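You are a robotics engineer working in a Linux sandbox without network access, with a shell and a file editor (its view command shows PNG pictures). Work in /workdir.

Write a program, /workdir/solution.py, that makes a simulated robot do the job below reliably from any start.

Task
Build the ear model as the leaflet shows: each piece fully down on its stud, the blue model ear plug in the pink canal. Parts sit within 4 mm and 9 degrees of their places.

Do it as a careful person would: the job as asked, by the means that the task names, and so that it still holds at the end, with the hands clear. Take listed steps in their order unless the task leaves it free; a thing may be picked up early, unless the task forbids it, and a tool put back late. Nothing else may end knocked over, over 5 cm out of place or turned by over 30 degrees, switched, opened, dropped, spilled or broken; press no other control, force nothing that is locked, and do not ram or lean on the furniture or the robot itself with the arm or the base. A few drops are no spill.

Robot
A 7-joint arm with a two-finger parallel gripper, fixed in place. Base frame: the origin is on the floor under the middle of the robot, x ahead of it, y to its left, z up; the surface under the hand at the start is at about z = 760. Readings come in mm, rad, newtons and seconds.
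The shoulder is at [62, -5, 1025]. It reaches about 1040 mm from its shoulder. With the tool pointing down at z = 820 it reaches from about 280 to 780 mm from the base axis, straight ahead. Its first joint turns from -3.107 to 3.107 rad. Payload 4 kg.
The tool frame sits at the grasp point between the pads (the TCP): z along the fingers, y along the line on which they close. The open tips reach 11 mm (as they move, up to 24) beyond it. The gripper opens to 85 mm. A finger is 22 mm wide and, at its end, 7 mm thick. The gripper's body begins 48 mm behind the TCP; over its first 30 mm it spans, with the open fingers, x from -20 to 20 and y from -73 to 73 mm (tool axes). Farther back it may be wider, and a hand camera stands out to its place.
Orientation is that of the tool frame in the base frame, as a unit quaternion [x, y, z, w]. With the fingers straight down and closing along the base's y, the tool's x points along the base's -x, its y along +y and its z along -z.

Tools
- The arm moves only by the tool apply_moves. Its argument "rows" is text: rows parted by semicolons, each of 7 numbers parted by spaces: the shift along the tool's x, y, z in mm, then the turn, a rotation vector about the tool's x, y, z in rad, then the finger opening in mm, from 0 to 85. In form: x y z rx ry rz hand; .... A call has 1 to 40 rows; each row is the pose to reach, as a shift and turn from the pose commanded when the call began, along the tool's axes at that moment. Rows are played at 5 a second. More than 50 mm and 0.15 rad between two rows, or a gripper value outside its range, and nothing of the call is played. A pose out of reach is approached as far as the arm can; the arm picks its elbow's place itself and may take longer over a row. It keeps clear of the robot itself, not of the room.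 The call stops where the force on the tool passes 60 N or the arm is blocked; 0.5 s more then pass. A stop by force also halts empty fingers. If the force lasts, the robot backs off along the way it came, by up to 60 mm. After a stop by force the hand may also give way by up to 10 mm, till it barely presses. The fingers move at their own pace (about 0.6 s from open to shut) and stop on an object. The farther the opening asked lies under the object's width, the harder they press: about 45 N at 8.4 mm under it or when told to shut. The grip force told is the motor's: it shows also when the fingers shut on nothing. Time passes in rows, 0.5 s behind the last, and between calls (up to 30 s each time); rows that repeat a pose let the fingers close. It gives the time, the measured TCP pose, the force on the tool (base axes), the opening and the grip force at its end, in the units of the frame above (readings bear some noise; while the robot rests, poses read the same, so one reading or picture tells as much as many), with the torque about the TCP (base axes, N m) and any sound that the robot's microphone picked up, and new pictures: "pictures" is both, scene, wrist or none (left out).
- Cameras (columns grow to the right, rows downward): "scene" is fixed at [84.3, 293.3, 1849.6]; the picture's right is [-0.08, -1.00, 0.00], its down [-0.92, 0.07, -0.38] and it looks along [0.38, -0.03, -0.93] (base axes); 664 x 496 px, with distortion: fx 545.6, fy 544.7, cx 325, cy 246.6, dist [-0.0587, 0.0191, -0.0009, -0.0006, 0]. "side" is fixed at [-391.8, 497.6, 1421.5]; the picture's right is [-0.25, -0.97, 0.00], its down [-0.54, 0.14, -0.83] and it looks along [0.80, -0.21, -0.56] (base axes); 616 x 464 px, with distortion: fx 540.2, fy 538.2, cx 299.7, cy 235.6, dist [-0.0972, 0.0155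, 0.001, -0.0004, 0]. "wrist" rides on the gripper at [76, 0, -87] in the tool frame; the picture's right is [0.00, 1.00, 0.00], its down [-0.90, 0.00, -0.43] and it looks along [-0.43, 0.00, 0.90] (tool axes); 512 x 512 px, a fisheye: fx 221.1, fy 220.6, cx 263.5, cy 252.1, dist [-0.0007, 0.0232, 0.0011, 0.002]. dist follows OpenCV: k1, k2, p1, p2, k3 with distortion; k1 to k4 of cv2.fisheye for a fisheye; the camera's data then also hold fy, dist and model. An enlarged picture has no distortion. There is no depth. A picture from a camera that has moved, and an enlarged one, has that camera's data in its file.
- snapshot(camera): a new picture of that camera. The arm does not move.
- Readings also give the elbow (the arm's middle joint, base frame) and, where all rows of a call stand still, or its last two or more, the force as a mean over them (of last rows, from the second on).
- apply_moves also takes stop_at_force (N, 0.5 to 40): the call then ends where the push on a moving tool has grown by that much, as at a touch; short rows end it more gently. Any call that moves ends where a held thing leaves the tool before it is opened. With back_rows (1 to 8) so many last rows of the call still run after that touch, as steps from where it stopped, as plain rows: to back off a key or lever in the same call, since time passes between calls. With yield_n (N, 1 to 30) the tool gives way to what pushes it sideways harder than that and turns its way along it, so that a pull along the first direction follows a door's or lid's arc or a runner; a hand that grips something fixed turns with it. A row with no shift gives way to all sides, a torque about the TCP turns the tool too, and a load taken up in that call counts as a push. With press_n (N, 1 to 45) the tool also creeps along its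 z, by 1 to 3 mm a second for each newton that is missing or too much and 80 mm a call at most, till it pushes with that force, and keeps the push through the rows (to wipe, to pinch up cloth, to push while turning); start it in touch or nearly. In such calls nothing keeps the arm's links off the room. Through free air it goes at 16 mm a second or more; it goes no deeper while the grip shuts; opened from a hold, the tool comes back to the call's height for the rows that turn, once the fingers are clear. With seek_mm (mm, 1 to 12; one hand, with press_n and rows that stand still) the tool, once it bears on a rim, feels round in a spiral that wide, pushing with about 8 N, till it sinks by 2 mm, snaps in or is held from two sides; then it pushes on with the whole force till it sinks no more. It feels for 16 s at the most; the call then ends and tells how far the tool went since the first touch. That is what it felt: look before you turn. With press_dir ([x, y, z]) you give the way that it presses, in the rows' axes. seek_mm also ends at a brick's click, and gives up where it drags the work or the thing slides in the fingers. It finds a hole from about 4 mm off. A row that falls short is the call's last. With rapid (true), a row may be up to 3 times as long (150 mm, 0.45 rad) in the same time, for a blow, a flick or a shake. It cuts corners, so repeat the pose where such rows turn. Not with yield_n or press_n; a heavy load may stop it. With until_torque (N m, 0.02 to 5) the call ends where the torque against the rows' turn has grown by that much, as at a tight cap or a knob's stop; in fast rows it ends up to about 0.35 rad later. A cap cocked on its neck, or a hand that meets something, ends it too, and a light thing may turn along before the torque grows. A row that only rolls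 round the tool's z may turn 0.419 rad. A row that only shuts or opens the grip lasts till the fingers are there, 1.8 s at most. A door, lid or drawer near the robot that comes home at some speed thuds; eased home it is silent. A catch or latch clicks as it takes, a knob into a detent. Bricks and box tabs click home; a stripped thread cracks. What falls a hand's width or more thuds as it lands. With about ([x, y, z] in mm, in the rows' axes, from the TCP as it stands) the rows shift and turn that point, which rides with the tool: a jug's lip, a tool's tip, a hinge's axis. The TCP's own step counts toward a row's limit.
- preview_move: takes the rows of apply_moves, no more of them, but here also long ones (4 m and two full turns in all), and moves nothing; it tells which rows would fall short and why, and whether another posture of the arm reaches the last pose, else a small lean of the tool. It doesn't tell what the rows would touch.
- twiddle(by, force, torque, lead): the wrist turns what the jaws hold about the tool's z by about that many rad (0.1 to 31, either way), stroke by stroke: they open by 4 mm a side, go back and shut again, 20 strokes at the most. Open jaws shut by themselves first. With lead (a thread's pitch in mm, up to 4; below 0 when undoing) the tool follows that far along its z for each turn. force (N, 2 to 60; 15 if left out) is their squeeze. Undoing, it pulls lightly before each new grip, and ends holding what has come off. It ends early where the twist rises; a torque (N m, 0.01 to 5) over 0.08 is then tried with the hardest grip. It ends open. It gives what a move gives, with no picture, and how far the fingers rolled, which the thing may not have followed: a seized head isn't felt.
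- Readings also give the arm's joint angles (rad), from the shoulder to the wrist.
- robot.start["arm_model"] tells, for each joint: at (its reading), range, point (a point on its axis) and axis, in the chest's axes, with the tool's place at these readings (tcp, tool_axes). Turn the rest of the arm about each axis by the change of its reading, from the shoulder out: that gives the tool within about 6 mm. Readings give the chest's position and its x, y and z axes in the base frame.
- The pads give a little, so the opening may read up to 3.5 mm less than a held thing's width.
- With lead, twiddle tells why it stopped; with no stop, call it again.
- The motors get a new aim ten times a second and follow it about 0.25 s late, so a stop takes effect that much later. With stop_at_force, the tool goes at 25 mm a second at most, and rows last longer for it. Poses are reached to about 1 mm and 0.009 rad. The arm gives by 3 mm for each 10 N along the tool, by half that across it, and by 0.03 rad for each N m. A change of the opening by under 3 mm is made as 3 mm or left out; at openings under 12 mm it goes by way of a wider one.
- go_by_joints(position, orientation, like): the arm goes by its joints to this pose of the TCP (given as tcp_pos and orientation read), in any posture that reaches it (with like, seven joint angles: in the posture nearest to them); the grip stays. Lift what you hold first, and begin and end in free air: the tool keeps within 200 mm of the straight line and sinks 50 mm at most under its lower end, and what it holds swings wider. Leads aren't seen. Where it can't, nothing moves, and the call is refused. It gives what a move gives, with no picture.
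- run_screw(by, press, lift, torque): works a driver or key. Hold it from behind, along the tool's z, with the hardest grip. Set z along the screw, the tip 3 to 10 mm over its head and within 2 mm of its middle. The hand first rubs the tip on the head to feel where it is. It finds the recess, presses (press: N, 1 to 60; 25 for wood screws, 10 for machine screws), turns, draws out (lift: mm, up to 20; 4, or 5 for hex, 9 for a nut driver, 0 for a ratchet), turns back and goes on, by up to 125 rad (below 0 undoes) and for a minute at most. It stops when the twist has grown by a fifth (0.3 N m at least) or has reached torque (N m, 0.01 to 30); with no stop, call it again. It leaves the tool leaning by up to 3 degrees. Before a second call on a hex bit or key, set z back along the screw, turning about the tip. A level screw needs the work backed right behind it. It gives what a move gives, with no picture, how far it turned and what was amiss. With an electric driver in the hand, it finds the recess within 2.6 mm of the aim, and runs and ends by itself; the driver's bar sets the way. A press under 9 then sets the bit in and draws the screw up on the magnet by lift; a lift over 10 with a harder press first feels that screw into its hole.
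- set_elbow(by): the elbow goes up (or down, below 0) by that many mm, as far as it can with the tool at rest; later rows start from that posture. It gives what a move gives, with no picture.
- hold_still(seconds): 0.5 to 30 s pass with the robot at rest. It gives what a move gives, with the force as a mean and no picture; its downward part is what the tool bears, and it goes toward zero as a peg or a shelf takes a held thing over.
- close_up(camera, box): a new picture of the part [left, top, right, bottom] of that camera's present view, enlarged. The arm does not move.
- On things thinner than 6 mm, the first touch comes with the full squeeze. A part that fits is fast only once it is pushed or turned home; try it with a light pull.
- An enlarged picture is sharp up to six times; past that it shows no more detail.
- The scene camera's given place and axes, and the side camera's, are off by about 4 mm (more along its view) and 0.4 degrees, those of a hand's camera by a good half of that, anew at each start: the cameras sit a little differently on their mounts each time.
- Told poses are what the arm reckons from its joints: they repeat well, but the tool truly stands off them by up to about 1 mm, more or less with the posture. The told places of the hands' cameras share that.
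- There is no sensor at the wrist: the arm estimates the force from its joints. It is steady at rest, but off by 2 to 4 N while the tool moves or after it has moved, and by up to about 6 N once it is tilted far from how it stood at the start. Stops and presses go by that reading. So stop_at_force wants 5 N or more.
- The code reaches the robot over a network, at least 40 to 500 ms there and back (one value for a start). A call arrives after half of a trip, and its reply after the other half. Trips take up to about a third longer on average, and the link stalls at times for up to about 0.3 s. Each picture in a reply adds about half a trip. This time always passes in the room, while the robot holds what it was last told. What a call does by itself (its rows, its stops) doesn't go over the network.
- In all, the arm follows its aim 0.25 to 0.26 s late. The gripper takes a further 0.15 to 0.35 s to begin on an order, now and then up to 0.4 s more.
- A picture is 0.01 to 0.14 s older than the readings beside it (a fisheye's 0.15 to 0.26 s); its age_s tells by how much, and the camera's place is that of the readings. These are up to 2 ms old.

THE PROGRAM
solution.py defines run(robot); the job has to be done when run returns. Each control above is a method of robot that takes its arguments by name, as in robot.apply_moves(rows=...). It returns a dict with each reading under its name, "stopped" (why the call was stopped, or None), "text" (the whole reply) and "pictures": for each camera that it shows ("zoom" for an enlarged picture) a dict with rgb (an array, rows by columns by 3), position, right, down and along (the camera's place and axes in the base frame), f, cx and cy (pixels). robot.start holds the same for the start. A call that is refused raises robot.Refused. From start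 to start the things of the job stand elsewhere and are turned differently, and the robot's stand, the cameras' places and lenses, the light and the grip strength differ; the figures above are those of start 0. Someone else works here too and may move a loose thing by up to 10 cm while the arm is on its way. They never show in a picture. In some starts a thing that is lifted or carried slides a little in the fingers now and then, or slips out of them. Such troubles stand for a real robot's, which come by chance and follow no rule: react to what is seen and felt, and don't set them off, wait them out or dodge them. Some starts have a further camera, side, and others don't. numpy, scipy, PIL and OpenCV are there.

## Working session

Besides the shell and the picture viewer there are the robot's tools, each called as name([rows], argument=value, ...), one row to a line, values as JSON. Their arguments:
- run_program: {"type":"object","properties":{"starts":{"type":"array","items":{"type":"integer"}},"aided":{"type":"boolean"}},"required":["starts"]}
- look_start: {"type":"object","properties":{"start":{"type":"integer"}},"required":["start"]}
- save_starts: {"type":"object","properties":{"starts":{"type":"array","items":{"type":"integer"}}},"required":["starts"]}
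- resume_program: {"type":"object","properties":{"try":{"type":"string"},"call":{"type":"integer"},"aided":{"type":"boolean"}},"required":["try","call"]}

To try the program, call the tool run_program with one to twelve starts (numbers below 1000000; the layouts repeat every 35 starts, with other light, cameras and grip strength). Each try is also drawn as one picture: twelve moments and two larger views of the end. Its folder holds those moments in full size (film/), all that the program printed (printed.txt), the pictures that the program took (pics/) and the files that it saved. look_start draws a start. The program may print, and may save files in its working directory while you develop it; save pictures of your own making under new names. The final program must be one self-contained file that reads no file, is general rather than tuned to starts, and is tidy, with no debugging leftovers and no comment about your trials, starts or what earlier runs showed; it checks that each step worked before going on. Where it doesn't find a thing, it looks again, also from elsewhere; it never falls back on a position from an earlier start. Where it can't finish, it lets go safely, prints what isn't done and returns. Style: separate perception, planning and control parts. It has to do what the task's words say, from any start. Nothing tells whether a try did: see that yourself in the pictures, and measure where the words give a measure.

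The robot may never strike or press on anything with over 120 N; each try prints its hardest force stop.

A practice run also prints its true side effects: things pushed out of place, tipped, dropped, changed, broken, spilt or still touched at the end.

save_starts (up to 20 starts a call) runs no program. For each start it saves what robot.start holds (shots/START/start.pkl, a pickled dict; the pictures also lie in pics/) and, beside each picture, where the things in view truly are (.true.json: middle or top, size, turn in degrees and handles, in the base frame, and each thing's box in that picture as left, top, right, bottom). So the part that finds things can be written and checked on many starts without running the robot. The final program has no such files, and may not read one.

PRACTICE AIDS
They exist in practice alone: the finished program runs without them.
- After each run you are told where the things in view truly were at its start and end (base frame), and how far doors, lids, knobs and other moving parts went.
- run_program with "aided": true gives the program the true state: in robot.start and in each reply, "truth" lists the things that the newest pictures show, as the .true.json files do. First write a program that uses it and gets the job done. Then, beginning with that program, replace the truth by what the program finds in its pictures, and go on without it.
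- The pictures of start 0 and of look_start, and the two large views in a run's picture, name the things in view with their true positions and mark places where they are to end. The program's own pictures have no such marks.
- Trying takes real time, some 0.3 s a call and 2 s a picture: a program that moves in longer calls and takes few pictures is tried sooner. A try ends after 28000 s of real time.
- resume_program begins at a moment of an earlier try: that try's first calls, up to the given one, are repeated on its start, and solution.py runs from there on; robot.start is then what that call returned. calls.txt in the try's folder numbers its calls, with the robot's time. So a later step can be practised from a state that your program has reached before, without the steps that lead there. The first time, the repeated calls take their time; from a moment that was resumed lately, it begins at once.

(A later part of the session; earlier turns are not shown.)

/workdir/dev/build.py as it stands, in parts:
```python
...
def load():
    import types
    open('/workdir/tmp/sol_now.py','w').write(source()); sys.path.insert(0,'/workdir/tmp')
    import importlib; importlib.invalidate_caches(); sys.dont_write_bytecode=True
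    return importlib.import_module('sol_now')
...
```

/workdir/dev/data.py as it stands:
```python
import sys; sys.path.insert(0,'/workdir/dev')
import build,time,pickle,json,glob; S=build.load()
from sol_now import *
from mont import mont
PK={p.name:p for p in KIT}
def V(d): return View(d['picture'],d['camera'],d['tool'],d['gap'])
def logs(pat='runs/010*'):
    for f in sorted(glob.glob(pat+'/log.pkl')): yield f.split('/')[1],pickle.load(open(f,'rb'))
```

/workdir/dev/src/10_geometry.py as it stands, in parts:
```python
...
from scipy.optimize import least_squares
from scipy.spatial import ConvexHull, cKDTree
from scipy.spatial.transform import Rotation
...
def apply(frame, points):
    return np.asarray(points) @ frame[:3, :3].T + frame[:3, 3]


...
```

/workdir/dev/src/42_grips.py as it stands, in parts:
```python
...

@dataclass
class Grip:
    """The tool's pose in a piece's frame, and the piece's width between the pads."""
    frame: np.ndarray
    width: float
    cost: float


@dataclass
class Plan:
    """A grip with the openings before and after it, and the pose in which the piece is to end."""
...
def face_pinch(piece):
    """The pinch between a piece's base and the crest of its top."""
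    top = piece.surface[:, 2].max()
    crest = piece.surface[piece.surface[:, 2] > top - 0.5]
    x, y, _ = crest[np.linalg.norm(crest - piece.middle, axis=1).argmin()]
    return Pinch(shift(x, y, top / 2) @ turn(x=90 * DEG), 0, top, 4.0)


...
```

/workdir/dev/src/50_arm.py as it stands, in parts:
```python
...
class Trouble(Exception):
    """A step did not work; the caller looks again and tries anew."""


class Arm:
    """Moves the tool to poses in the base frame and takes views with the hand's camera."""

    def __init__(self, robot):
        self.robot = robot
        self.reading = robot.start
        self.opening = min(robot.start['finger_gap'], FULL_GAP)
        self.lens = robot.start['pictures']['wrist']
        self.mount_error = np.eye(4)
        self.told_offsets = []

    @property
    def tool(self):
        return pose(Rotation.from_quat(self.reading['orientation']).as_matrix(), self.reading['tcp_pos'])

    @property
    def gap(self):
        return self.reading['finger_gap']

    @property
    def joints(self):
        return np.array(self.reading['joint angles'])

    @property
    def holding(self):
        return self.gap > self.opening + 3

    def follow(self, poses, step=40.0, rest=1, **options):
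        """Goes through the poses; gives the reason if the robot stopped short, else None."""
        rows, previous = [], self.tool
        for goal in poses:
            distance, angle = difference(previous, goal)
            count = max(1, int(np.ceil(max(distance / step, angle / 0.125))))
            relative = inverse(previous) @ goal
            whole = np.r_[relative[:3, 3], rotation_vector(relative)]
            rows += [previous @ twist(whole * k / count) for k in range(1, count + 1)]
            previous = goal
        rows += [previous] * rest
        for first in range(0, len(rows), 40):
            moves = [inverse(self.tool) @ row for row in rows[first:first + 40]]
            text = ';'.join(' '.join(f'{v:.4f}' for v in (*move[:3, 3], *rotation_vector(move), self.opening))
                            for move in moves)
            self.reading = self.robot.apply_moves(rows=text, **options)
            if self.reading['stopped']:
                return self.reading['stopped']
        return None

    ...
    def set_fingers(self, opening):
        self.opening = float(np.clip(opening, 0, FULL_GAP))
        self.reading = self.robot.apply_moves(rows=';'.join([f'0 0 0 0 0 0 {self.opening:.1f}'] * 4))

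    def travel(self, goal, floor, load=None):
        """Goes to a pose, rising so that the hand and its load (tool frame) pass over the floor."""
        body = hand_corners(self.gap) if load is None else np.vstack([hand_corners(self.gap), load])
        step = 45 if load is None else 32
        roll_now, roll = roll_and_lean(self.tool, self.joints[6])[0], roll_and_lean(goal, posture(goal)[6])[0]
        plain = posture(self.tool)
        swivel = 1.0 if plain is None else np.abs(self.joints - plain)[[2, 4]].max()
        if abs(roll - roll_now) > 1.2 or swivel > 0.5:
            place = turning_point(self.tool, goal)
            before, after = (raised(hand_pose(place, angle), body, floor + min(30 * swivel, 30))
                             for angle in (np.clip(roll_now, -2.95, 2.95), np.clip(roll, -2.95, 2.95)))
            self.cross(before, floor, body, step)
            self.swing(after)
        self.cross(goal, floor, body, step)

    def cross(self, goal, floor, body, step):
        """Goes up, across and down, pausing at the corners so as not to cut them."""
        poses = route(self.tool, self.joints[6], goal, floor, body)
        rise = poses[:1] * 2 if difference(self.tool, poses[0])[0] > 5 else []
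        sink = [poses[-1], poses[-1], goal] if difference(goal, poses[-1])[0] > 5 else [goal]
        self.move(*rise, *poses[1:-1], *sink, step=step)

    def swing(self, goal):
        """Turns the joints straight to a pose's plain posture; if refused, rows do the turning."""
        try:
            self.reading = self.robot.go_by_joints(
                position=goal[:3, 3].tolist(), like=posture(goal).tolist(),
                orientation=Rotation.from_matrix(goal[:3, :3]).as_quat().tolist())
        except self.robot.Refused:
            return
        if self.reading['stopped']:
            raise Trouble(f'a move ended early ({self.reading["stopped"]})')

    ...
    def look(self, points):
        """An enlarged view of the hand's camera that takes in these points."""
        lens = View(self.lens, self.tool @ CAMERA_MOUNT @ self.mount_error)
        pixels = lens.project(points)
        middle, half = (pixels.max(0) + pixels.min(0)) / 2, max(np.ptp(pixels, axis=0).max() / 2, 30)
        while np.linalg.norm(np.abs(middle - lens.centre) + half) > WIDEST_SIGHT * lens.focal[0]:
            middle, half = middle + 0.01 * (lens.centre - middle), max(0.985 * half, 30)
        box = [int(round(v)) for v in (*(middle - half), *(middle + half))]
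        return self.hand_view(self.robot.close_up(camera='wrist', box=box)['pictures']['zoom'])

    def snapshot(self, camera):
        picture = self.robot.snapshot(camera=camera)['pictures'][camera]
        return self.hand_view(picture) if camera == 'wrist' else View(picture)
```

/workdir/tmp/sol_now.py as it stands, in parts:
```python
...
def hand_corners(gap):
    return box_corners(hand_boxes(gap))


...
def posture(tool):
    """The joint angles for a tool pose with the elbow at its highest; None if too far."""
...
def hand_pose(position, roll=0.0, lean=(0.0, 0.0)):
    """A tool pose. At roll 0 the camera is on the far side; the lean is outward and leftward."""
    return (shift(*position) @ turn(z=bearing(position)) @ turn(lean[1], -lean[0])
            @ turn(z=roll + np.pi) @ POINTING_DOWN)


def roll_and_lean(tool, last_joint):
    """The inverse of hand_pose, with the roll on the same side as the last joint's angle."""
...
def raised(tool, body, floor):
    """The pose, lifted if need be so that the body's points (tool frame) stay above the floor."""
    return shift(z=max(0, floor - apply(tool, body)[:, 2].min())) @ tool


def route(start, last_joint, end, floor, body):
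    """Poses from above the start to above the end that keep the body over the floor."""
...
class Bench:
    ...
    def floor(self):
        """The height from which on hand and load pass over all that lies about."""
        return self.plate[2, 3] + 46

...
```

```bash
cd /workdir && cat dev/src/32_base.py; grep -n "Piece(" dev/src/21_kit_data.py; tail -5 dev/src/21_kit_data.py; cat dev/t_right.py; cat dev/t_plan.py; ls runs | tail -20
```

```text
# ======================================================================
# Perception: the base plate, the work board, and the hand camera's mount
# ======================================================================

def draw_plate(half_size, cell, lines=False):
    """A top view of the empty plate on the board, laid out as View.flatten does."""
    def corners(polygon):
        return [np.round((polygon + half_size) / cell * 16).astype(np.int32)]

    image = np.empty((*np.round(np.array(half_size[::-1]) * 2 / cell + 1).astype(int), 3), np.uint8)
    image[:] = BOARD_COLOUR
    places = [(PLACE_COLOUR, outline_on_plate(piece, 0.75)) for piece in KIT if piece.seat[2, 3] == 0]
    for colour, polygon in [(PLATE_COLOUR, PLATE), *PRINT.values(), *places]:
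        cv2.fillPoly(image, corners(polygon), colour, cv2.LINE_AA, 4)
    for _, polygon in places if lines else []:
        cv2.polylines(image, corners(polygon), True, LINE_COLOUR, 4, cv2.LINE_AA, 4)
    return image


def contrasts(rgb):
    """Colours in a form that suits template matching under any light."""
    return log_colour(rgb) * np.array([1, 3, 3], np.float32)


def search_plate(view, guess, reach, turns, cell):
    """The best fit of the plate's picture within a distance of a guess: score and pose."""
    half_size = np.array([180, 96])
    template = cv2.resize(contrasts(draw_plate(half_size, 1.0)),
                          tuple(int(n) for n in 2 * half_size // cell + 1), interpolation=cv2.INTER_AREA)
    radius = cell * np.ceil((reach + 205) / cell)
    top, valid = view.flatten(guess, (radius, radius), cell)
    if not valid.any():
        return 0.0, guess
    top = contrasts(top)
    top[~valid] = top[valid].mean(0)
    top += np.random.default_rng(0).normal(0, 0.03, top.shape).astype(np.float32)
    window = cell * np.ceil(reach / cell) + half_size
    best = (0.0, guess)
    for angle in turns:
        spin = turn(z=angle)[:2, :2]
        turned = cv2.warpAffine(top, np.column_stack([spin, (radius - spin @ window) / cell]),
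                                tuple(int(n) for n in 2 * window / cell + 1),
                                flags=cv2.INTER_LINEAR | cv2.WARP_INVERSE_MAP,
                                borderMode=cv2.BORDER_REPLICATE)
        _, score, _, place = cv2.minMaxLoc(cv2.matchTemplate(turned, template, cv2.TM_CCOEFF_NORMED))
        if score > best[0]:
            best = (score, guess @ turn(z=angle) @ shift(*np.array(place) * cell + half_size - window))
    return best


def find_plate(view, guess, reach):
    """Looks for the plate at any turn: score and pose."""
    _, rough = search_plate(view, guess, reach, np.arange(0, 360, 5) * DEG, 6)
    return search_plate(view, rough, 12, np.arange(-4, 4.1, 0.5) * DEG, 2)


class PrintEdges:
    """Points on the printed lines and edges, with the look of the print across each."""
    STEP, HALF = 0.15, 9

    def __init__(self):
        rims = [resample(outline_on_plate(piece, 0.75), 2.0) for piece in KIT if piece.seat[2, 3] == 0]
        rims += [resample(PRINT[name][1], 2.0) for name in ('band', 'label', 'cavity')]
        points = np.vstack(rims)
        normals = np.vstack([outward_normals(rim) for rim in rims])
        half_size = np.array([165, 88])
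        drawing = cv2.GaussianBlur(draw_plate(half_size, 0.1, lines=True), (0, 0), 2.5)
        offsets = np.arange(-self.HALF, self.HALF + 1) * self.STEP
        across = points[:, None] + normals[:, None] * offsets[:, None]
        slopes = np.diff(contrasts(sample(drawing, (across + half_size) / 0.1)), axis=1)
        strength = np.linalg.norm(slopes, axis=(1, 2))
        keep = strength > 0.06
        self.points, self.normals = with_height(points[keep]), with_height(normals[keep])
        self.patterns = slopes[keep] / strength[keep, None, None]

    def match(self, view, plate, reach, covered=None):
        """Finds the print in a picture, within this many mm of where it is expected."""
        places = apply(plate, self.points)
        pixels = view.project(places)
        keep = view.contains(pixels, 12) & ~view.hidden(places)
        if covered is not None:
            keep[keep] = ~covered[tuple(pixels[keep].astype(int).T[::-1])]
        if not keep.any():
            return Matches.none()
        places, normals = places[keep], self.normals[keep] @ plate[:3, :3].T
        count = int(reach / self.STEP)
        offsets = np.arange(-count - self.HALF, count + self.HALF + 1) * self.STEP
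        along = np.cross(normals, plate[:3, 2])
        lines = places[:, None] + normals[:, None] * offsets[:, None]
        colours = sum(sample(view.colour, view.project((lines + along[:, None] * side).reshape(-1, 3))
                             .reshape(*lines.shape[:2], 2)) for side in (-0.5, 0, 0.5)) * (1, 3, 3) / 3
        windows = np.lib.stride_tricks.sliding_window_view(np.diff(colours, axis=1), 2 * self.HALF, 1)
        response = np.einsum('nsck,nkc->ns', windows, self.patterns[keep])
        likeness = response / np.sqrt((windows ** 2).sum((2, 3)) + 0.02 ** 2)
        found, _, best = peaks(response * np.maximum(likeness, 0) ** 2, offsets[self.HALF:-self.HALF])
        weights = np.clip(2.5 * (likeness[np.arange(len(best)), best] - 0.4), 0, 1)
        origin = view.camera[:3, 3]
        planes = unit(np.cross(places + normals * found[:, None] - origin, along))
        return Matches(self.points[keep], planes, planes @ origin, weights)


def refit_plate(edges, view, plate, covered=None):
    """Corrects the plate's place and turn from one picture; also gives the share that fits."""
    prior = Prior(plate, (3, 3, 0.3, 0.001, 0.001, 0.02), plate[:3, :3])
    for reach in (3.0, 1.2, 0.8):
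        matches = edges.match(view, plate, reach, covered)
        plate = solve_pose(plate, matches, 0.35 * reach, prior)
    return plate, matches.share(plate, 0.35)


def calibrate(edges, views, plate):
    """From views of the plate: its pose, the error in the camera's mount, the share that fits.

    The unknowns are the mount, the plate, and a small error of the arm in each view.
    """
    spread = np.array([(3, 0.005), (10, 0.003)] + [(0.4, 0.001)] * len(views)).repeat(3, axis=1)
    spread[1, 5] = 0.1
    unknown = np.zeros(spread.shape)

    def as_told(values):
        return [view.camera @ twist(error) @ inverse(twist(values[0])) @ inverse(view.camera)
                @ plate @ twist(values[1]) for view, error in zip(views, values[2:])]

    def misses(flat, parts, weights):
        found = [part.misses(frame) for part, frame in zip(parts, as_told(flat.reshape(-1, 6)))]
        return np.r_[np.concatenate(found) * weights, flat / spread.ravel()]

    for reach in (7.0, 4.0, 2.0, 1.0, 0.8):
        parts = [edges.match(view, frame, reach) for view, frame in zip(views, as_told(unknown))]
        trust = np.concatenate([part.weights for part in parts])
        for _ in range(3):
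            miss = misses(unknown.ravel(), parts, 1.0)[:len(trust)]
            weights = trust / (1 + (miss / (0.4 * reach)) ** 2) / reach
            unknown = least_squares(misses, unknown.ravel(), x_scale=spread.ravel(), max_nfev=3,
                                    args=(parts, weights)).x.reshape(-1, 6)
    shares = [part.share(frame, 0.4) for part, frame in zip(parts, as_told(unknown))]
    return plate @ twist(unknown[1]), twist(unknown[0]), np.median(shares)


def colour_cast(views, plate):
    """What the light and the camera add to a true colour, judged by the plate's print."""
    half_size = np.array([160, 84])
    printed = log_colour(draw_plate(half_size, 2.0))
    tops = [view.flatten(plate, half_size, 2.0) for view in views]
    return np.median(np.vstack([(log_colour(top) - printed)[valid] for top, valid in tops]), axis=0)


def find_board(views, plate):
    """The dark work board's pose (its top) from the brightness step round its edge."""
    level = plate @ shift(z=-PLATE_THICKNESS)
    half_size, cell = np.array([500, 330]), 2.0
    tops, valid = zip(*(view.flatten(level, half_size, cell) for view in views))
    rim = resample(BOARD, 8)
    normals = outward_normals(rim)
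    steps = [(cv2.GaussianBlur(log_colour(top)[..., 0], (0, 0), 1), cv2.erode(ok.astype(np.float32), disc(4)))
             for top, ok in zip(tops, valid)]

    def scores(moves):
        spins = np.array([turn(z=move[2])[:2, :2].T for move in moves])
        centre, side = (rim @ spins + moves[:, None, :2] + half_size) / cell, normals @ spins * 2
        total, count = 0.0, 1e-3
        for brightness, ok in steps:
            seen = sample(ok, centre)
            total += seen * np.clip(sample(brightness, centre + side) - sample(brightness, centre - side), -0.1, 0.25)
            count += seen
        return (total / count).mean(1)

    best = np.array([0.0, 30.0, 0.0])
    for span, step in (((120, 120, 14 * DEG), (8, 8, 2 * DEG)), ((8, 8, 2 * DEG), (1, 1, 0.25 * DEG))):
        moves = best + np.array(list(itertools.product(*(np.arange(-a, a + b / 2, b) for a, b in zip(span, step)))))
        best = moves[scores(moves).argmax()]
    return level @ shift(*best[:2]) @ turn(z=best[2])


def match_board(view, board, reach):
    """Matches the board's outline with the sharp steps in brightness within this many mm of it."""
    rim = resample(BOARD, 5)
    normals = outward_normals(rim)
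    eye = apply(inverse(board), view.camera[:3, 3])
    points = with_height(rim, -BOARD_THICKNESS * (((eye[:2] - rim) * normals).sum(1) > 0))
    places = apply(board, points)
    pixels = view.project(places)
    keep = view.contains(pixels, 12) & ~view.hidden(places)
    if not keep.any():
        return Matches.none()
    offsets = np.arange(-reach - 1, reach + 1.1, 0.25)
    lines = points[keep, None] + with_height(normals[keep])[:, None] * offsets[:, None]
    along = with_height(normals[keep, ::-1] * (-1, 1))[:, None]
    brightness = sum(sample(view.colour[..., 0], view.project(apply(board, lines + along * side).reshape(-1, 3))
                            .reshape(*lines.shape[:2], 2)) for side in (-2, -1, 0, 1, 2)) / 5
    found, rise, _ = peaks(brightness[:, 6:] - brightness[:, :-6], offsets[3:-3])
    seen = apply(board, points[keep] + with_height(normals[keep]) * found[:, None])
    planes = unit(np.cross(seen - view.camera[:3, 3], along[:, 0] @ board[:3, :3].T))
    return Matches(points[keep], planes, planes @ view.camera[:3, 3], np.clip(rise / 0.15 - 0.3, 0, 1) * (rise < 0.7))


def refit_board(views, board, reaches=(10, 5, 3)):
    prior = Prior(board, (reaches[0], reaches[0], 0.01, 1e-5, 1e-5, reaches[0] / 600), board[:3, :3])
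    for reach in reaches:
        board = solve_pose(board, Matches.joined([match_board(view, board, reach) for view in views]), 0.4 * reach, prior)
    return board
5:    Piece('cochlea', colour=(186, 83, 71), seat=(101, -26, 0), stud_angle=0,
15:    Piece('balance organ', colour=(58, 123, 123), seat=(86, 19, 0), stud_angle=90,
28:    Piece('throat tube', colour=(157, 92, 66), seat=(53, -53, 0), stud_angle=-42,
37:    Piece('nerve', colour=(225, 187, 55), seat=(134, 5, 0), stud_angle=10,
46:    Piece('stirrup bone', colour=(103, 142, 85), seat=(56.5, 6.5, 0), stud_angle=0,
53:    Piece('anvil bone', colour=(200, 137, 63), seat=(36, 34, 0), stud_angle=0,
61:    Piece('hammer bone', colour=(232, 222, 207), seat=(15, 34, 0), stud_angle=90,
69:    Piece('eardrum', colour=(160, 127, 172), seat=(0.5, 1.5, 0), stud_angle=110,
76:    Piece('narrow canal piece', colour=(199, 181, 142), seat=(-23, 0, 0), stud_angle=0,
83:    Piece('wide canal piece', colour=(190, 118, 107), seat=(-66, 0, 0), stud_angle=0,
90:    Piece('outer ear', colour=(201, 154, 126), seat=(-120, 0, 0), stud_angle=90,
102:    Piece('model ear plug', colour=(45, 92, 155), seat=(-66, 0, 12), stud_angle=0,
        11.8,7.4 11.8,4.4 11.5,4.0 10.9,4.1 5.2,9.4 4.6,9.5 2.2,9.4 2.0,8.9 1.9,4.7 1.6,4.2
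        1.0,4.2 -4.4,10.5 -5.0,10.9 -6.8,11.0 -8.0,10.8 -8.0,4.8 -8.2,4.2 -8.7,3.9 -20.6,4.1
        -23.0,3.9 -24.1,3.3 -25.0,2.5 -25.8,0.9''', relief='''
        ONLKJKJJJJKLN ILLLLRQOPNPOJ JLLLMRRQSOROI ONMLKKKJJIIKM'''),
]
import sys; sys.path.insert(0,'/workdir/dev')
from t_plan import *
B,F=bench_of(9); B.loose={}
for p in KIT[int(sys.argv[1])::2]:
  for r in p.rests[1:]:
    f=shift(*apply(B.board,[230,40,0])[:2])@turn(z=1.)@lying(p,r,768); st=f'{p.name[:6]} t{tilt_of(r)/DEG:.0f}:'; t=time.time()
    for k in range(4):
        M=plan_moving(B,p,f,k>0)
        if not M: st+=' NONE'; break
        st+=f" M{M.cost:.0f}(l{lean_of(f@M.grip.frame)/DEG:.0f}>t{tilt_of(M.goal)/DEG:.0f} l{lean_of(M.goal@M.grip.frame)/DEG:.0f} b{bite(p,M.grip):.1f}{' F' if abs(M.grip.frame[2,1])>.7 else ''})"; f=settled(p,M.goal)
        if tilt_of(f)<.1: break
    print(st,f'{time.time()-t:.0f}s',flush=True)
import sys; sys.path.insert(0,'/workdir/dev')
from data import *
def truth0(s): return {t['name']:t for f in glob.glob(f'/workdir/shots/{s}/pics/*.true.json') for t in json.load(open(f))['things']}
def frame_of(p,t,board):
    c=np.array(t['centre'],float); mid=(p.corners.min(0)+p.corners.max(0))/2; R=turn(z=t['yaw']*DEG)
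    if t['tilt']>2:
        l=apply(inverse(board),c); e=np.abs(l[:2])-BOARD.max(0); k=e.argmax(); out=board[:3,k]*np.sign(l[k])
        R=turn(*np.cross(UP,out)*t['tilt']*DEG); x=np.array([np.cos(t['yaw']*DEG),np.sin(t['yaw']*DEG),0])
        ys=np.arange(0,360,1)*DEG; R=R@turn(z=ys[np.argmax([unit((R@turn(z=y))[:2,0])@x[:2]*(np.linalg.norm((R@turn(z=y))[:2,0])>.2)+(t['tilt']>60)*np.linalg.norm((R@turn(z=y))[:2,0])*(p.name[:2]=='mo')+(t['tilt']>60)*np.linalg.norm((R@turn(z=y))[:2,1])*(p.name[:2] in('ha','ea')) for y in ys])])
    F=shift(*c)@R@shift(*-mid); lo=apply(F,p.corners)[:,2].min()
    return shift(z=(760 if t['tilt']>2 or lo<764 else 768)-lo)@F
def bench_of(s):
    T=truth0(s); b=T['ear model base']; B=Bench(shift(*b['centre'][:2],782)@turn(z=b['yaw']*DEG)); w=T.get('walnut work board')
    if w: B.board=shift(*w['centre'][:2],768)@turn(z=w['yaw']*DEG)
    F={p:frame_of(p,T[p.name],B.board) for p in KIT if p.name in T}
    for p,f in F.items():
        r=apply(f,p.corners); B.loose[p]=Sighting(r[ConvexHull(r[:,:2]).vertices],f[:3,3],None,1)
    return B,F
def settled(p,G):
    at=shift(*apply(G,p.middle)[:2]); R=pose(G[:3,:3])
    if tilt_of(G)<58*DEG: return at@lying(p,turn_onto(R[:3,2],UP)@R,768)
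    down=-R[2,:3]; r=min(p.rests[1:],key=lambda r:-(-r[2,:3])@down+(abs(tilt_of(r)-tilt_of(G))>32*DEG)*9)
    return at@lying(p,turn_onto(R[:3,:3]@-r[2,:3],-UP)@R,768)
if __name__=='__main__':
  if len(sys.argv)==1:
    B,F=bench_of(0)
    for p in KIT:
        t=time.time(); n=len(pinches(p)); t1=time.time(); P=plan_seating(B,p); g=P.grip; A=Surroundings(B,p,B.seat(p)[:3,3])
        print(f"{p.name[:8]:8} n {n} dist {len(distinct_pinches(p))} {t1-t:.1f}s {time.time()-t1:.1f}s cost {P.cost:.1f} base {g.cost:.1f} th {np.arctan2(g.frame[1,0],g.frame[0,0])/DEG:.0f} at {np.round(g.frame[:2,3],1)} h {g.frame[2,3]-tip_reach(g.width):.1f} w {g.width:.1f} rel {P.release-g.width:.0f} clear {A.from_things(B.seat(p)@g.frame,g.width+4):.1f} hid {hidden_share(p,g):.2f}"); B.seated.append(p)
  else:
   for s in eval(sys.argv[1]):
    B,F=bench_of(s); o=''; t=time.time()
    for p in KIT:
        if p not in F: o+=f' MISSING {p.name[:4]}'; B.seated.append(p); continue
        f=F[p]; ideal=plan_seating(B,p).cost; st=''
        for k in range(4):
            P=plan_seating(B,p,f,ideal+(2.5 if k==0 else 8)) if tilt_of(f)<3*DEG else None
            if P: st+=f' S{P.cost-ideal:.1f}' if P.cost-ideal>1.5 else ''; break
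            M=plan_moving(B,p,f,k>0)
            if not M: st+=f' NONE(t{tilt_of(f)/DEG:.0f} r{np.hypot(*f[:2,3]):.0f})'; break
            st+=f" M{M.cost:.1f}(t{tilt_of(f)/DEG:.0f} l{lean_of(f@M.grip.frame)/DEG:.0f}>t{tilt_of(M.goal)/DEG:.0f} l{lean_of(M.goal@M.grip.frame)/DEG:.0f} b{bite(p,M.grip):.1f})"
            f=settled(p,M.goal)
        if st: o+=f' | {p.name[:4]}{st}'
        B.seated.append(p); del B.loose[p]
    print(s,f'{time.time()-t:.0f}s',o,flush=True)
007_start14
008_start14
009_start26
010_start1
010_start19
010_start22
010_start25
010_start28
010_start33
010_start6
010_start8
011_start1
012_start1
013_start9
014_start19
014_start25
014_start28
014_start33
014_start6
015_start33
```

View /workdir/start0/pics/000_scene.png

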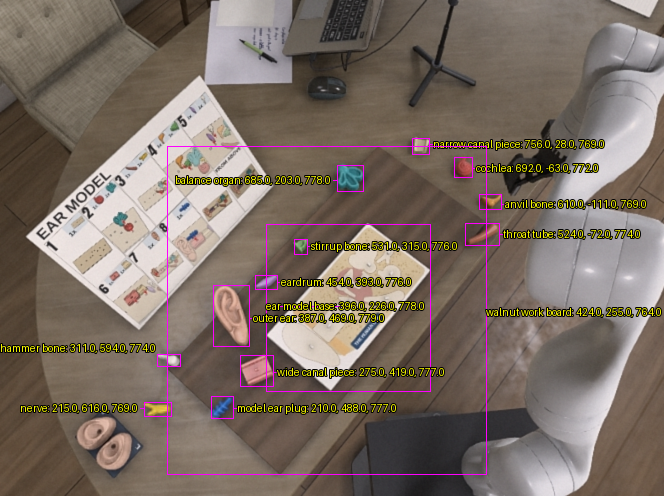

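```bash
cd /workdir && python - <<'EOF'
import re
def sub(path, old, new, count=1):
    s=open(path).read(); assert s.count(old)>=1,(path,old); open(path,'w').write(s.replace(old,new) if count==0 else s.replace(old,new,count))
A='dev/src/50_arm.py'
sub(A,'''    """A step did not work; the caller looks again and tries anew."""
''','''    """A step did not work; the caller looks again and tries anew."""


# A picture that shows too little can leave a fit without a solution; that calls for a new try too.
SETBACKS = (Trouble, ValueError, QhullError, cv2.error)
''')
sub('dev/src/10_geometry.py','import ConvexHull, cKDTree','import ConvexHull, QhullError, cKDTree')
sub(A,'''        self.told_offsets = []

''','''        self.told_offsets = []
        self.load = None

''')
sub(A,'''    def follow(self, poses''','''    @property
    def body(self):
        """The corners of the hand and of its load, in the tool frame."""
        if self.load is None:
            return hand_corners(self.gap)
        return np.vstack([hand_corners(self.gap), apply(self.load.held, self.load.piece.corners)])

    def ask(self, control, **arguments):
        try:
            return getattr(self.robot, control)(**arguments)
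        except self.robot.Refused as refusal:
            raise Trouble(f'the robot refused a call ({refusal})') from refusal

    def follow(self, poses''')
sub(A,"self.reading = self.robot.apply_moves(rows=text, **options)","self.reading = self.ask('apply_moves', rows=text, **options)")
sub(A,"self.reading = self.robot.apply_moves(rows=';'.join","self.reading = self.ask('apply_moves', rows=';'.join")
sub(A,'''    def travel(self, goal, floor, load=None):
        """Goes to a pose, rising so that the hand and its load (tool frame) pass over the floor."""
        body = hand_corners(self.gap) if load is None else np.vstack([hand_corners(self.gap), load])
        step = 45 if load is None else 32
''','''    def rise(self, floor):
        """Goes straight up until the hand and its load are over the floor."""
        self.follow([raised(self.tool, self.body, floor)], step=12)

    def travel(self, goal, floor):
        """Goes to a pose, rising so that the hand and its load pass over the floor."""
''')
sub(A,'''(raised(hand_pose(place, angle), body, floor''','''(raised(hand_pose(place, angle), self.body, floor''')
sub(A,'self.cross(before, floor, body, step)','self.cross(before, floor)')
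sub(A,'self.cross(goal, floor, body, step)','self.cross(goal, floor)')
sub(A,'def cross(self, goal, floor, body, step):','def cross(self, goal, floor):')
sub(A,'route(self.tool, self.joints[6], goal, floor, body)','route(self.tool, self.joints[6], goal, floor, self.body)')
sub(A,'*sink, step=step)','*sink, step=32 if self.load else 45)')
sub(A,"self.robot.close_up(camera='wrist', box=box)","self.ask('close_up', camera='wrist', box=box)")
sub(A,"self.robot.snapshot(camera=camera)","self.ask('snapshot', camera=camera)")
sub(A,'''class Arm:
''','''@dataclass
class Load:
    """A piece in the fingers, with its pose in the tool frame and the width at which it is held."""
    piece: Piece
    held: np.ndarray
    width: float


class Arm:
''')
sub(A,'''        roll_now, roll = roll_and_lean(self.tool''','''        if posture(goal) is None:
            raise Trouble('a place is out of reach')
        roll_now, roll = roll_and_lean(self.tool''')
sub(A,'''        """Turns the joints straight to a pose's plain posture; if refused, rows do the turning."""
''','''        """Turns the joints straight to a pose's plain posture; if refused, rows do the turning."""
        if posture(goal) is None:
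            return
''')
sub('dev/src/42_grips.py','0, top, 4.0)','0, top, 9.0)')
EOF
grep -n "stopped\|STOP" runs/013_start9/printed.txt | head; grep -n -i "slip\|left the" runs/013_start9/printed.txt runs/013_start9/calls.txt | head; sed -n 1,60p runs/013_start9/printed.txt | cut -c1-200
```

```text
7:   . STOP 65 go_by_joints the held thing left the tool; the commanded pose is now the measured one [437.8, -276.0, 880.9] [-0.6, 0.5, 0.0]
12:   . #98 feel left [-0.1, 0.4, 15.0] F [0.1, -0.3, 0.3] stopped in row 8: the force on the tool 
17:   . #124 feel left [-0.0, 0.1, 14.6] F [1.4, 1.4, 0.4] stopped in row 8: the force on the tool 
22:   . #150 feel left [0.5, -0.1, 17.6] F [0.4, 1.1, 0.9] stopped in row 8: the force on the tool 
31:   . #197 feel left [0.1, -0.3, 17.5] F [0.7, -0.1, 0.9] stopped in row 8: the force on the tool 
36:   . #221 feel left [-0.1, 0.1, 4.7] F [0.4, 0.9, 0.3] stopped in row 11: the force on the tool
41:   . #247 feel left [-0.1, -0.3, 4.1] F [0.8, 0.4, -0.4] stopped in row 11: the force on the tool
46:   . #269 feel left [0.9, 0.1, 4.7] F [0.7, -0.6, 1.3] stopped in row 11: the force on the tool
54:   . #307 feel left [-0.3, -0.0, 4.4] F [0.2, -0.1, 0.5] stopped in row 5: the force on the tool 
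63:   . #349 feel left [-0.2, -0.2, 4.8] F [0.3, 0.3, 1.4] stopped in row 4: the force on the tool 
runs/013_start9/printed.txt:7:   . STOP 65 go_by_joints the held thing left the tool; the commanded pose is now the measured one [437.8, -276.0, 880.9] [-0.6, 0.5, 0.0]
runs/013_start9/printed.txt:8:cochlea: a move ended early (the held thing left the tool; the commanded pose is now the measured one)
runs/013_start9/printed.txt:124:   . STOP 634 apply_moves stopped in row 5: the held thing left the tool; the commanded pose is now the measured one [351.7, 36.5, 873.1] [0.6, 0.8, -0.3]
runs/013_start9/printed.txt:125:wide canal piece: a move ended early (stopped in row 5: the held thing left the tool; the commanded pose is now the measured one)
   . plate [339.76, -119.94, 782.21] -90.03 tilt 0.07 [340.0, -120.0, 778.0] -90.0 mount [1.9, -0.3, -1.4] [0.16, -0.08, -0.0] 0.7
   . board [-2.1, 41.9, -14.0] 0.13 {'hamm': 0.88, 'wide': 0.92, 'oute': 0.91, 'nerv': 0.93, 'mode': 0.9, 'stir': 0.91, 'coch': 0.94, 'eard': 0.97, 'bala': 0.87, 'narr': 0.92, 'thro': 0.94, 'anvi': 0.
   . #51 L1 locate cochlea 0.93 at [559.0, -329.0, 760.0] tilt 0 sight [0.94, 0.93, 0.82] | truth d[-1.2, -0.5, -0.0] tilt 0/0 dyaw 0.4
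   . #56 L2 confirm [0.94] d[0.3, 0.1, -0.3] r[0.0, 0.0, -0.5] | truth d[-0.8, -0.5, -0.3] tilt 0/0 dyaw -0.0
   . #62 take w 37.1 gap 36.7 open 53 lean 0 cost 1.4 goal tilt 0 t=47
   . #63 L3 hand [0.93] d[-0.2, -0.2, 0.5] r[0.1, 0.3, -0.9] 
   . STOP 65 go_by_joints the held thing left the tool; the commanded pose is now the measured one [437.8, -276.0, 880.9] [-0.6, 0.5, 0.0]
cochlea: a move ended early (the held thing left the tool; the commanded pose is now the measured one)
   . #85 L4 locate cochlea 0.61 at [446.0, -185.0, 777.0] tilt 22 sight [0.94, 0.89, 0.91] | truth d[3.2, -0.9, 10.7] tilt 22/149 dyaw 109.5
   . #90 L5 confirm [0.56] d[-1.0, 0.4, 0.1] r[-0.0, 0.0, -2.4] | truth d[2.2, -0.8, 10.8] tilt 22/149 dyaw 107.2
   . #96 take w 37.0 gap 38.9 open 53 lean 22 cost 1.6 goal tilt 0 t=74
   . #98 feel left [-0.1, 0.4, 15.0] F [0.1, -0.3, 0.3] stopped in row 8: the force on the tool 
cochlea: laid on the board for a better grip
   . #111 L6 locate cochlea 0.57 at [485.0, -279.0, 776.0] tilt 23 sight [0.98, 0.87, 0.97] | truth d[2.5, 3.5, 9.9] tilt 23/149 dyaw 110.1
   . #116 L7 confirm [0.53] d[-0.2, 0.5, 0.1] r[-0.0, -0.0, -0.3] | truth d[2.4, 4.0, 9.9] tilt 23/149 dyaw 109.8
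   . #122 take w 37.0 gap 39.2 open 53 lean 23 cost 1.6 goal tilt 0 t=92
   . #124 feel left [-0.0, 0.1, 14.6] F [1.4, 1.4, 0.4] stopped in row 8: the force on the tool 
cochlea: laid on the board for a better grip
   . #137 L8 locate cochlea 0.75 at [485.0, -281.0, 778.0] tilt 30 sight [0.98, 0.91, 0.78] | truth d[1.4, 3.8, 11.6] tilt 30/149 dyaw 107.4
   . #140 L9 confirm [0.7] d[0.6, 0.4, -0.1] r[-0.0, 0.0, -0.1] | truth d[2.1, 4.2, 11.6] tilt 30/149 dyaw 107.3
   . #146 take w 37.0 gap 39.2 open 53 lean 30 cost 2.3 goal tilt 0 t=110
   . #150 feel left [0.5, -0.1, 17.6] F [0.4, 1.1, 0.9] stopped in row 8: the force on the tool 
cochlea: laid on the board for a better grip
   . #163 L10 locate cochlea 0.61 at [488.0, -280.0, 777.0] tilt 29 sight [0.97, 0.85, 0.98] | truth d[1.6, 3.3, 10.1] tilt 29/149 dyaw 106.7
   . #166 L11 confirm [0.71] d[-0.3, -1.9, 0.4] r[0.0, 0.0, 0.2] | truth d[1.3, 1.4, 10.5] tilt 29/149 dyaw 106.9
   . #174 take w 37.1 gap 85.3 open 53 lean 29 cost 2.4 goal tilt 0 t=130
cochlea: the fingers did not close on it as planned
   . #184 L12 locate cochlea 0.68 at [486.0, -279.0, 778.0] tilt 31 sight [0.97, 0.91, 0.82] | truth d[1.7, 4.5, 11.8] tilt 31/149 dyaw 107.9
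   . #189 L13 confirm [0.71] d[0.1, 0.2, -0.1] r[-0.0, 0.0, -0.3] | truth d[1.8, 4.6, 11.7] tilt 31/149 dyaw 107.6
   . #195 take w 37.0 gap 38.9 open 53 lean 31 cost 2.2 goal tilt 0 t=146
   . #197 feel left [0.1, -0.3, 17.5] F [0.7, -0.1, 0.9] stopped in row 8: the force on the tool 
cochlea: laid on the board for a better grip
   . #210 L14 locate cochlea 0.92 at [493.0, -287.0, 790.0] tilt 154 sight [0.96, 0.96, 0.93] | truth d[-0.7, 0.6, 1.4] tilt 154/155 dyaw -1.0
   . #213 L15 confirm [0.99] d[0.4, -0.1, 0.0] r[0.0, -0.0, 0.6] | truth d[-0.3, 0.4, 1.4] tilt 154/155 dyaw -0.4
   . #219 take w 37.0 gap 36.7 open 53 lean 3 cost 25.8 goal tilt 154 t=200
   . #221 feel left [-0.1, 0.1, 4.7] F [0.4, 0.9, 0.3] stopped in row 11: the force on the tool
cochlea: laid on the board for a better grip
   . #234 L16 locate cochlea 0.93 at [484.0, -286.0, 790.0] tilt 154 sight [0.96, 0.92, 0.97] | truth d[-0.0, -0.2, 0.8] tilt 154/155 dyaw -0.6
   . #239 L17 confirm [0.98] d[0.4, 0.3, 0.2] r[0.0, 0.0, 0.4] | truth d[0.3, 0.1, 0.9] tilt 154/155 dyaw -0.2
   . #245 take w 37.0 gap 36.7 open 53 lean 2 cost 25.8 goal tilt 154 t=252
   . #247 feel left [-0.1, -0.3, 4.1] F [0.8, 0.4, -0.4] stopped in row 11: the force on the tool
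cochlea: laid on the board for a better grip
   . #258 L18 locate cochlea 0.94 at [485.0, -287.0, 791.0] tilt 154 sight [0.97, 0.95, 0.98] | truth d[0.1, -0.4, 1.5] tilt 154/155 dyaw -0.9
   . #261 L19 confirm [0.98] d[0.4, 0.1, 0.1] r[0.0, 0.0, 0.3] | truth d[0.4, -0.3, 1.6] tilt 154/155 dyaw -0.6
   . #267 take w 37.0 gap 36.7 open 53 lean 2 cost 25.8 goal tilt 154 t=306
   . #269 feel left [0.9, 0.1, 4.7] F [0.7, -0.6, 1.3] stopped in row 11: the force on the tool
cochlea: laid on the board for a better grip
   . #282 L20 locate balance organ 0.94 at [540.0, -526.0, 759.0] tilt 0 sight [0.88, 0.92, 0.71] | truth d[-1.0, -0.0, -0.6] tilt 0/0 dyaw -0.0
   . #287 L21 confirm [0.93] d[0.3, 0.0, 0.0] r[-0.0, 0.0, 0.1] | truth d[-0.7, 0.0, -0.6] tilt 0/0 dyaw 0.0
   . #293 take w 59.9 gap 59.9 open 76 lean 0 cost 2.7 goal tilt 0 t=324
   . #294 L22 hand [0.92] d[-0.2, -0.0, -0.1] r[0.2, -0.6, 2.2] 
   . #298 L23 hand [0.92] d[0.0, -0.1, 0.4] r[0.3, -0.2, -0.1] 
   . L24 plate 0.63 n420 d[-0.1, 0.1, -0.0] r[-0.0, 0.0, -0.0]
   . #307 feel left [-0.3, -0.0, 4.4] F [0.2, -0.1, 0.5] stopped in row 5: the force on the tool 
   . #316 L25 seated [0.9, 0.82] d[-0.2, -0.1, -0.8] r[0.4, -0.6, -0.1] 
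balance organ: seated
   . #326 L26 locate throat tube 0.88 at [293.0, -438.0, 768.0] tilt 0 sight [0.9, 0.92, 0.65] | truth d[-1.2, 0.0, 0.4] tilt 0/0 dyaw 0.2
   . #329 L27 confirm [0.96] d[0.3, -0.1, 0.2] r[0.0, 0.0, 0.0] | truth d[-0.9, -0.1, 0.6] tilt 0/0 dyaw 0.3
   . #335 take w 16.1 gap 16.5 open 32 lean 0 cost 3.5 goal tilt 0 t=358
   . #336 L28 hand [0.91] d[0.5, 0.3, 0.2] r[0.1, -0.3, -0.3] 
```

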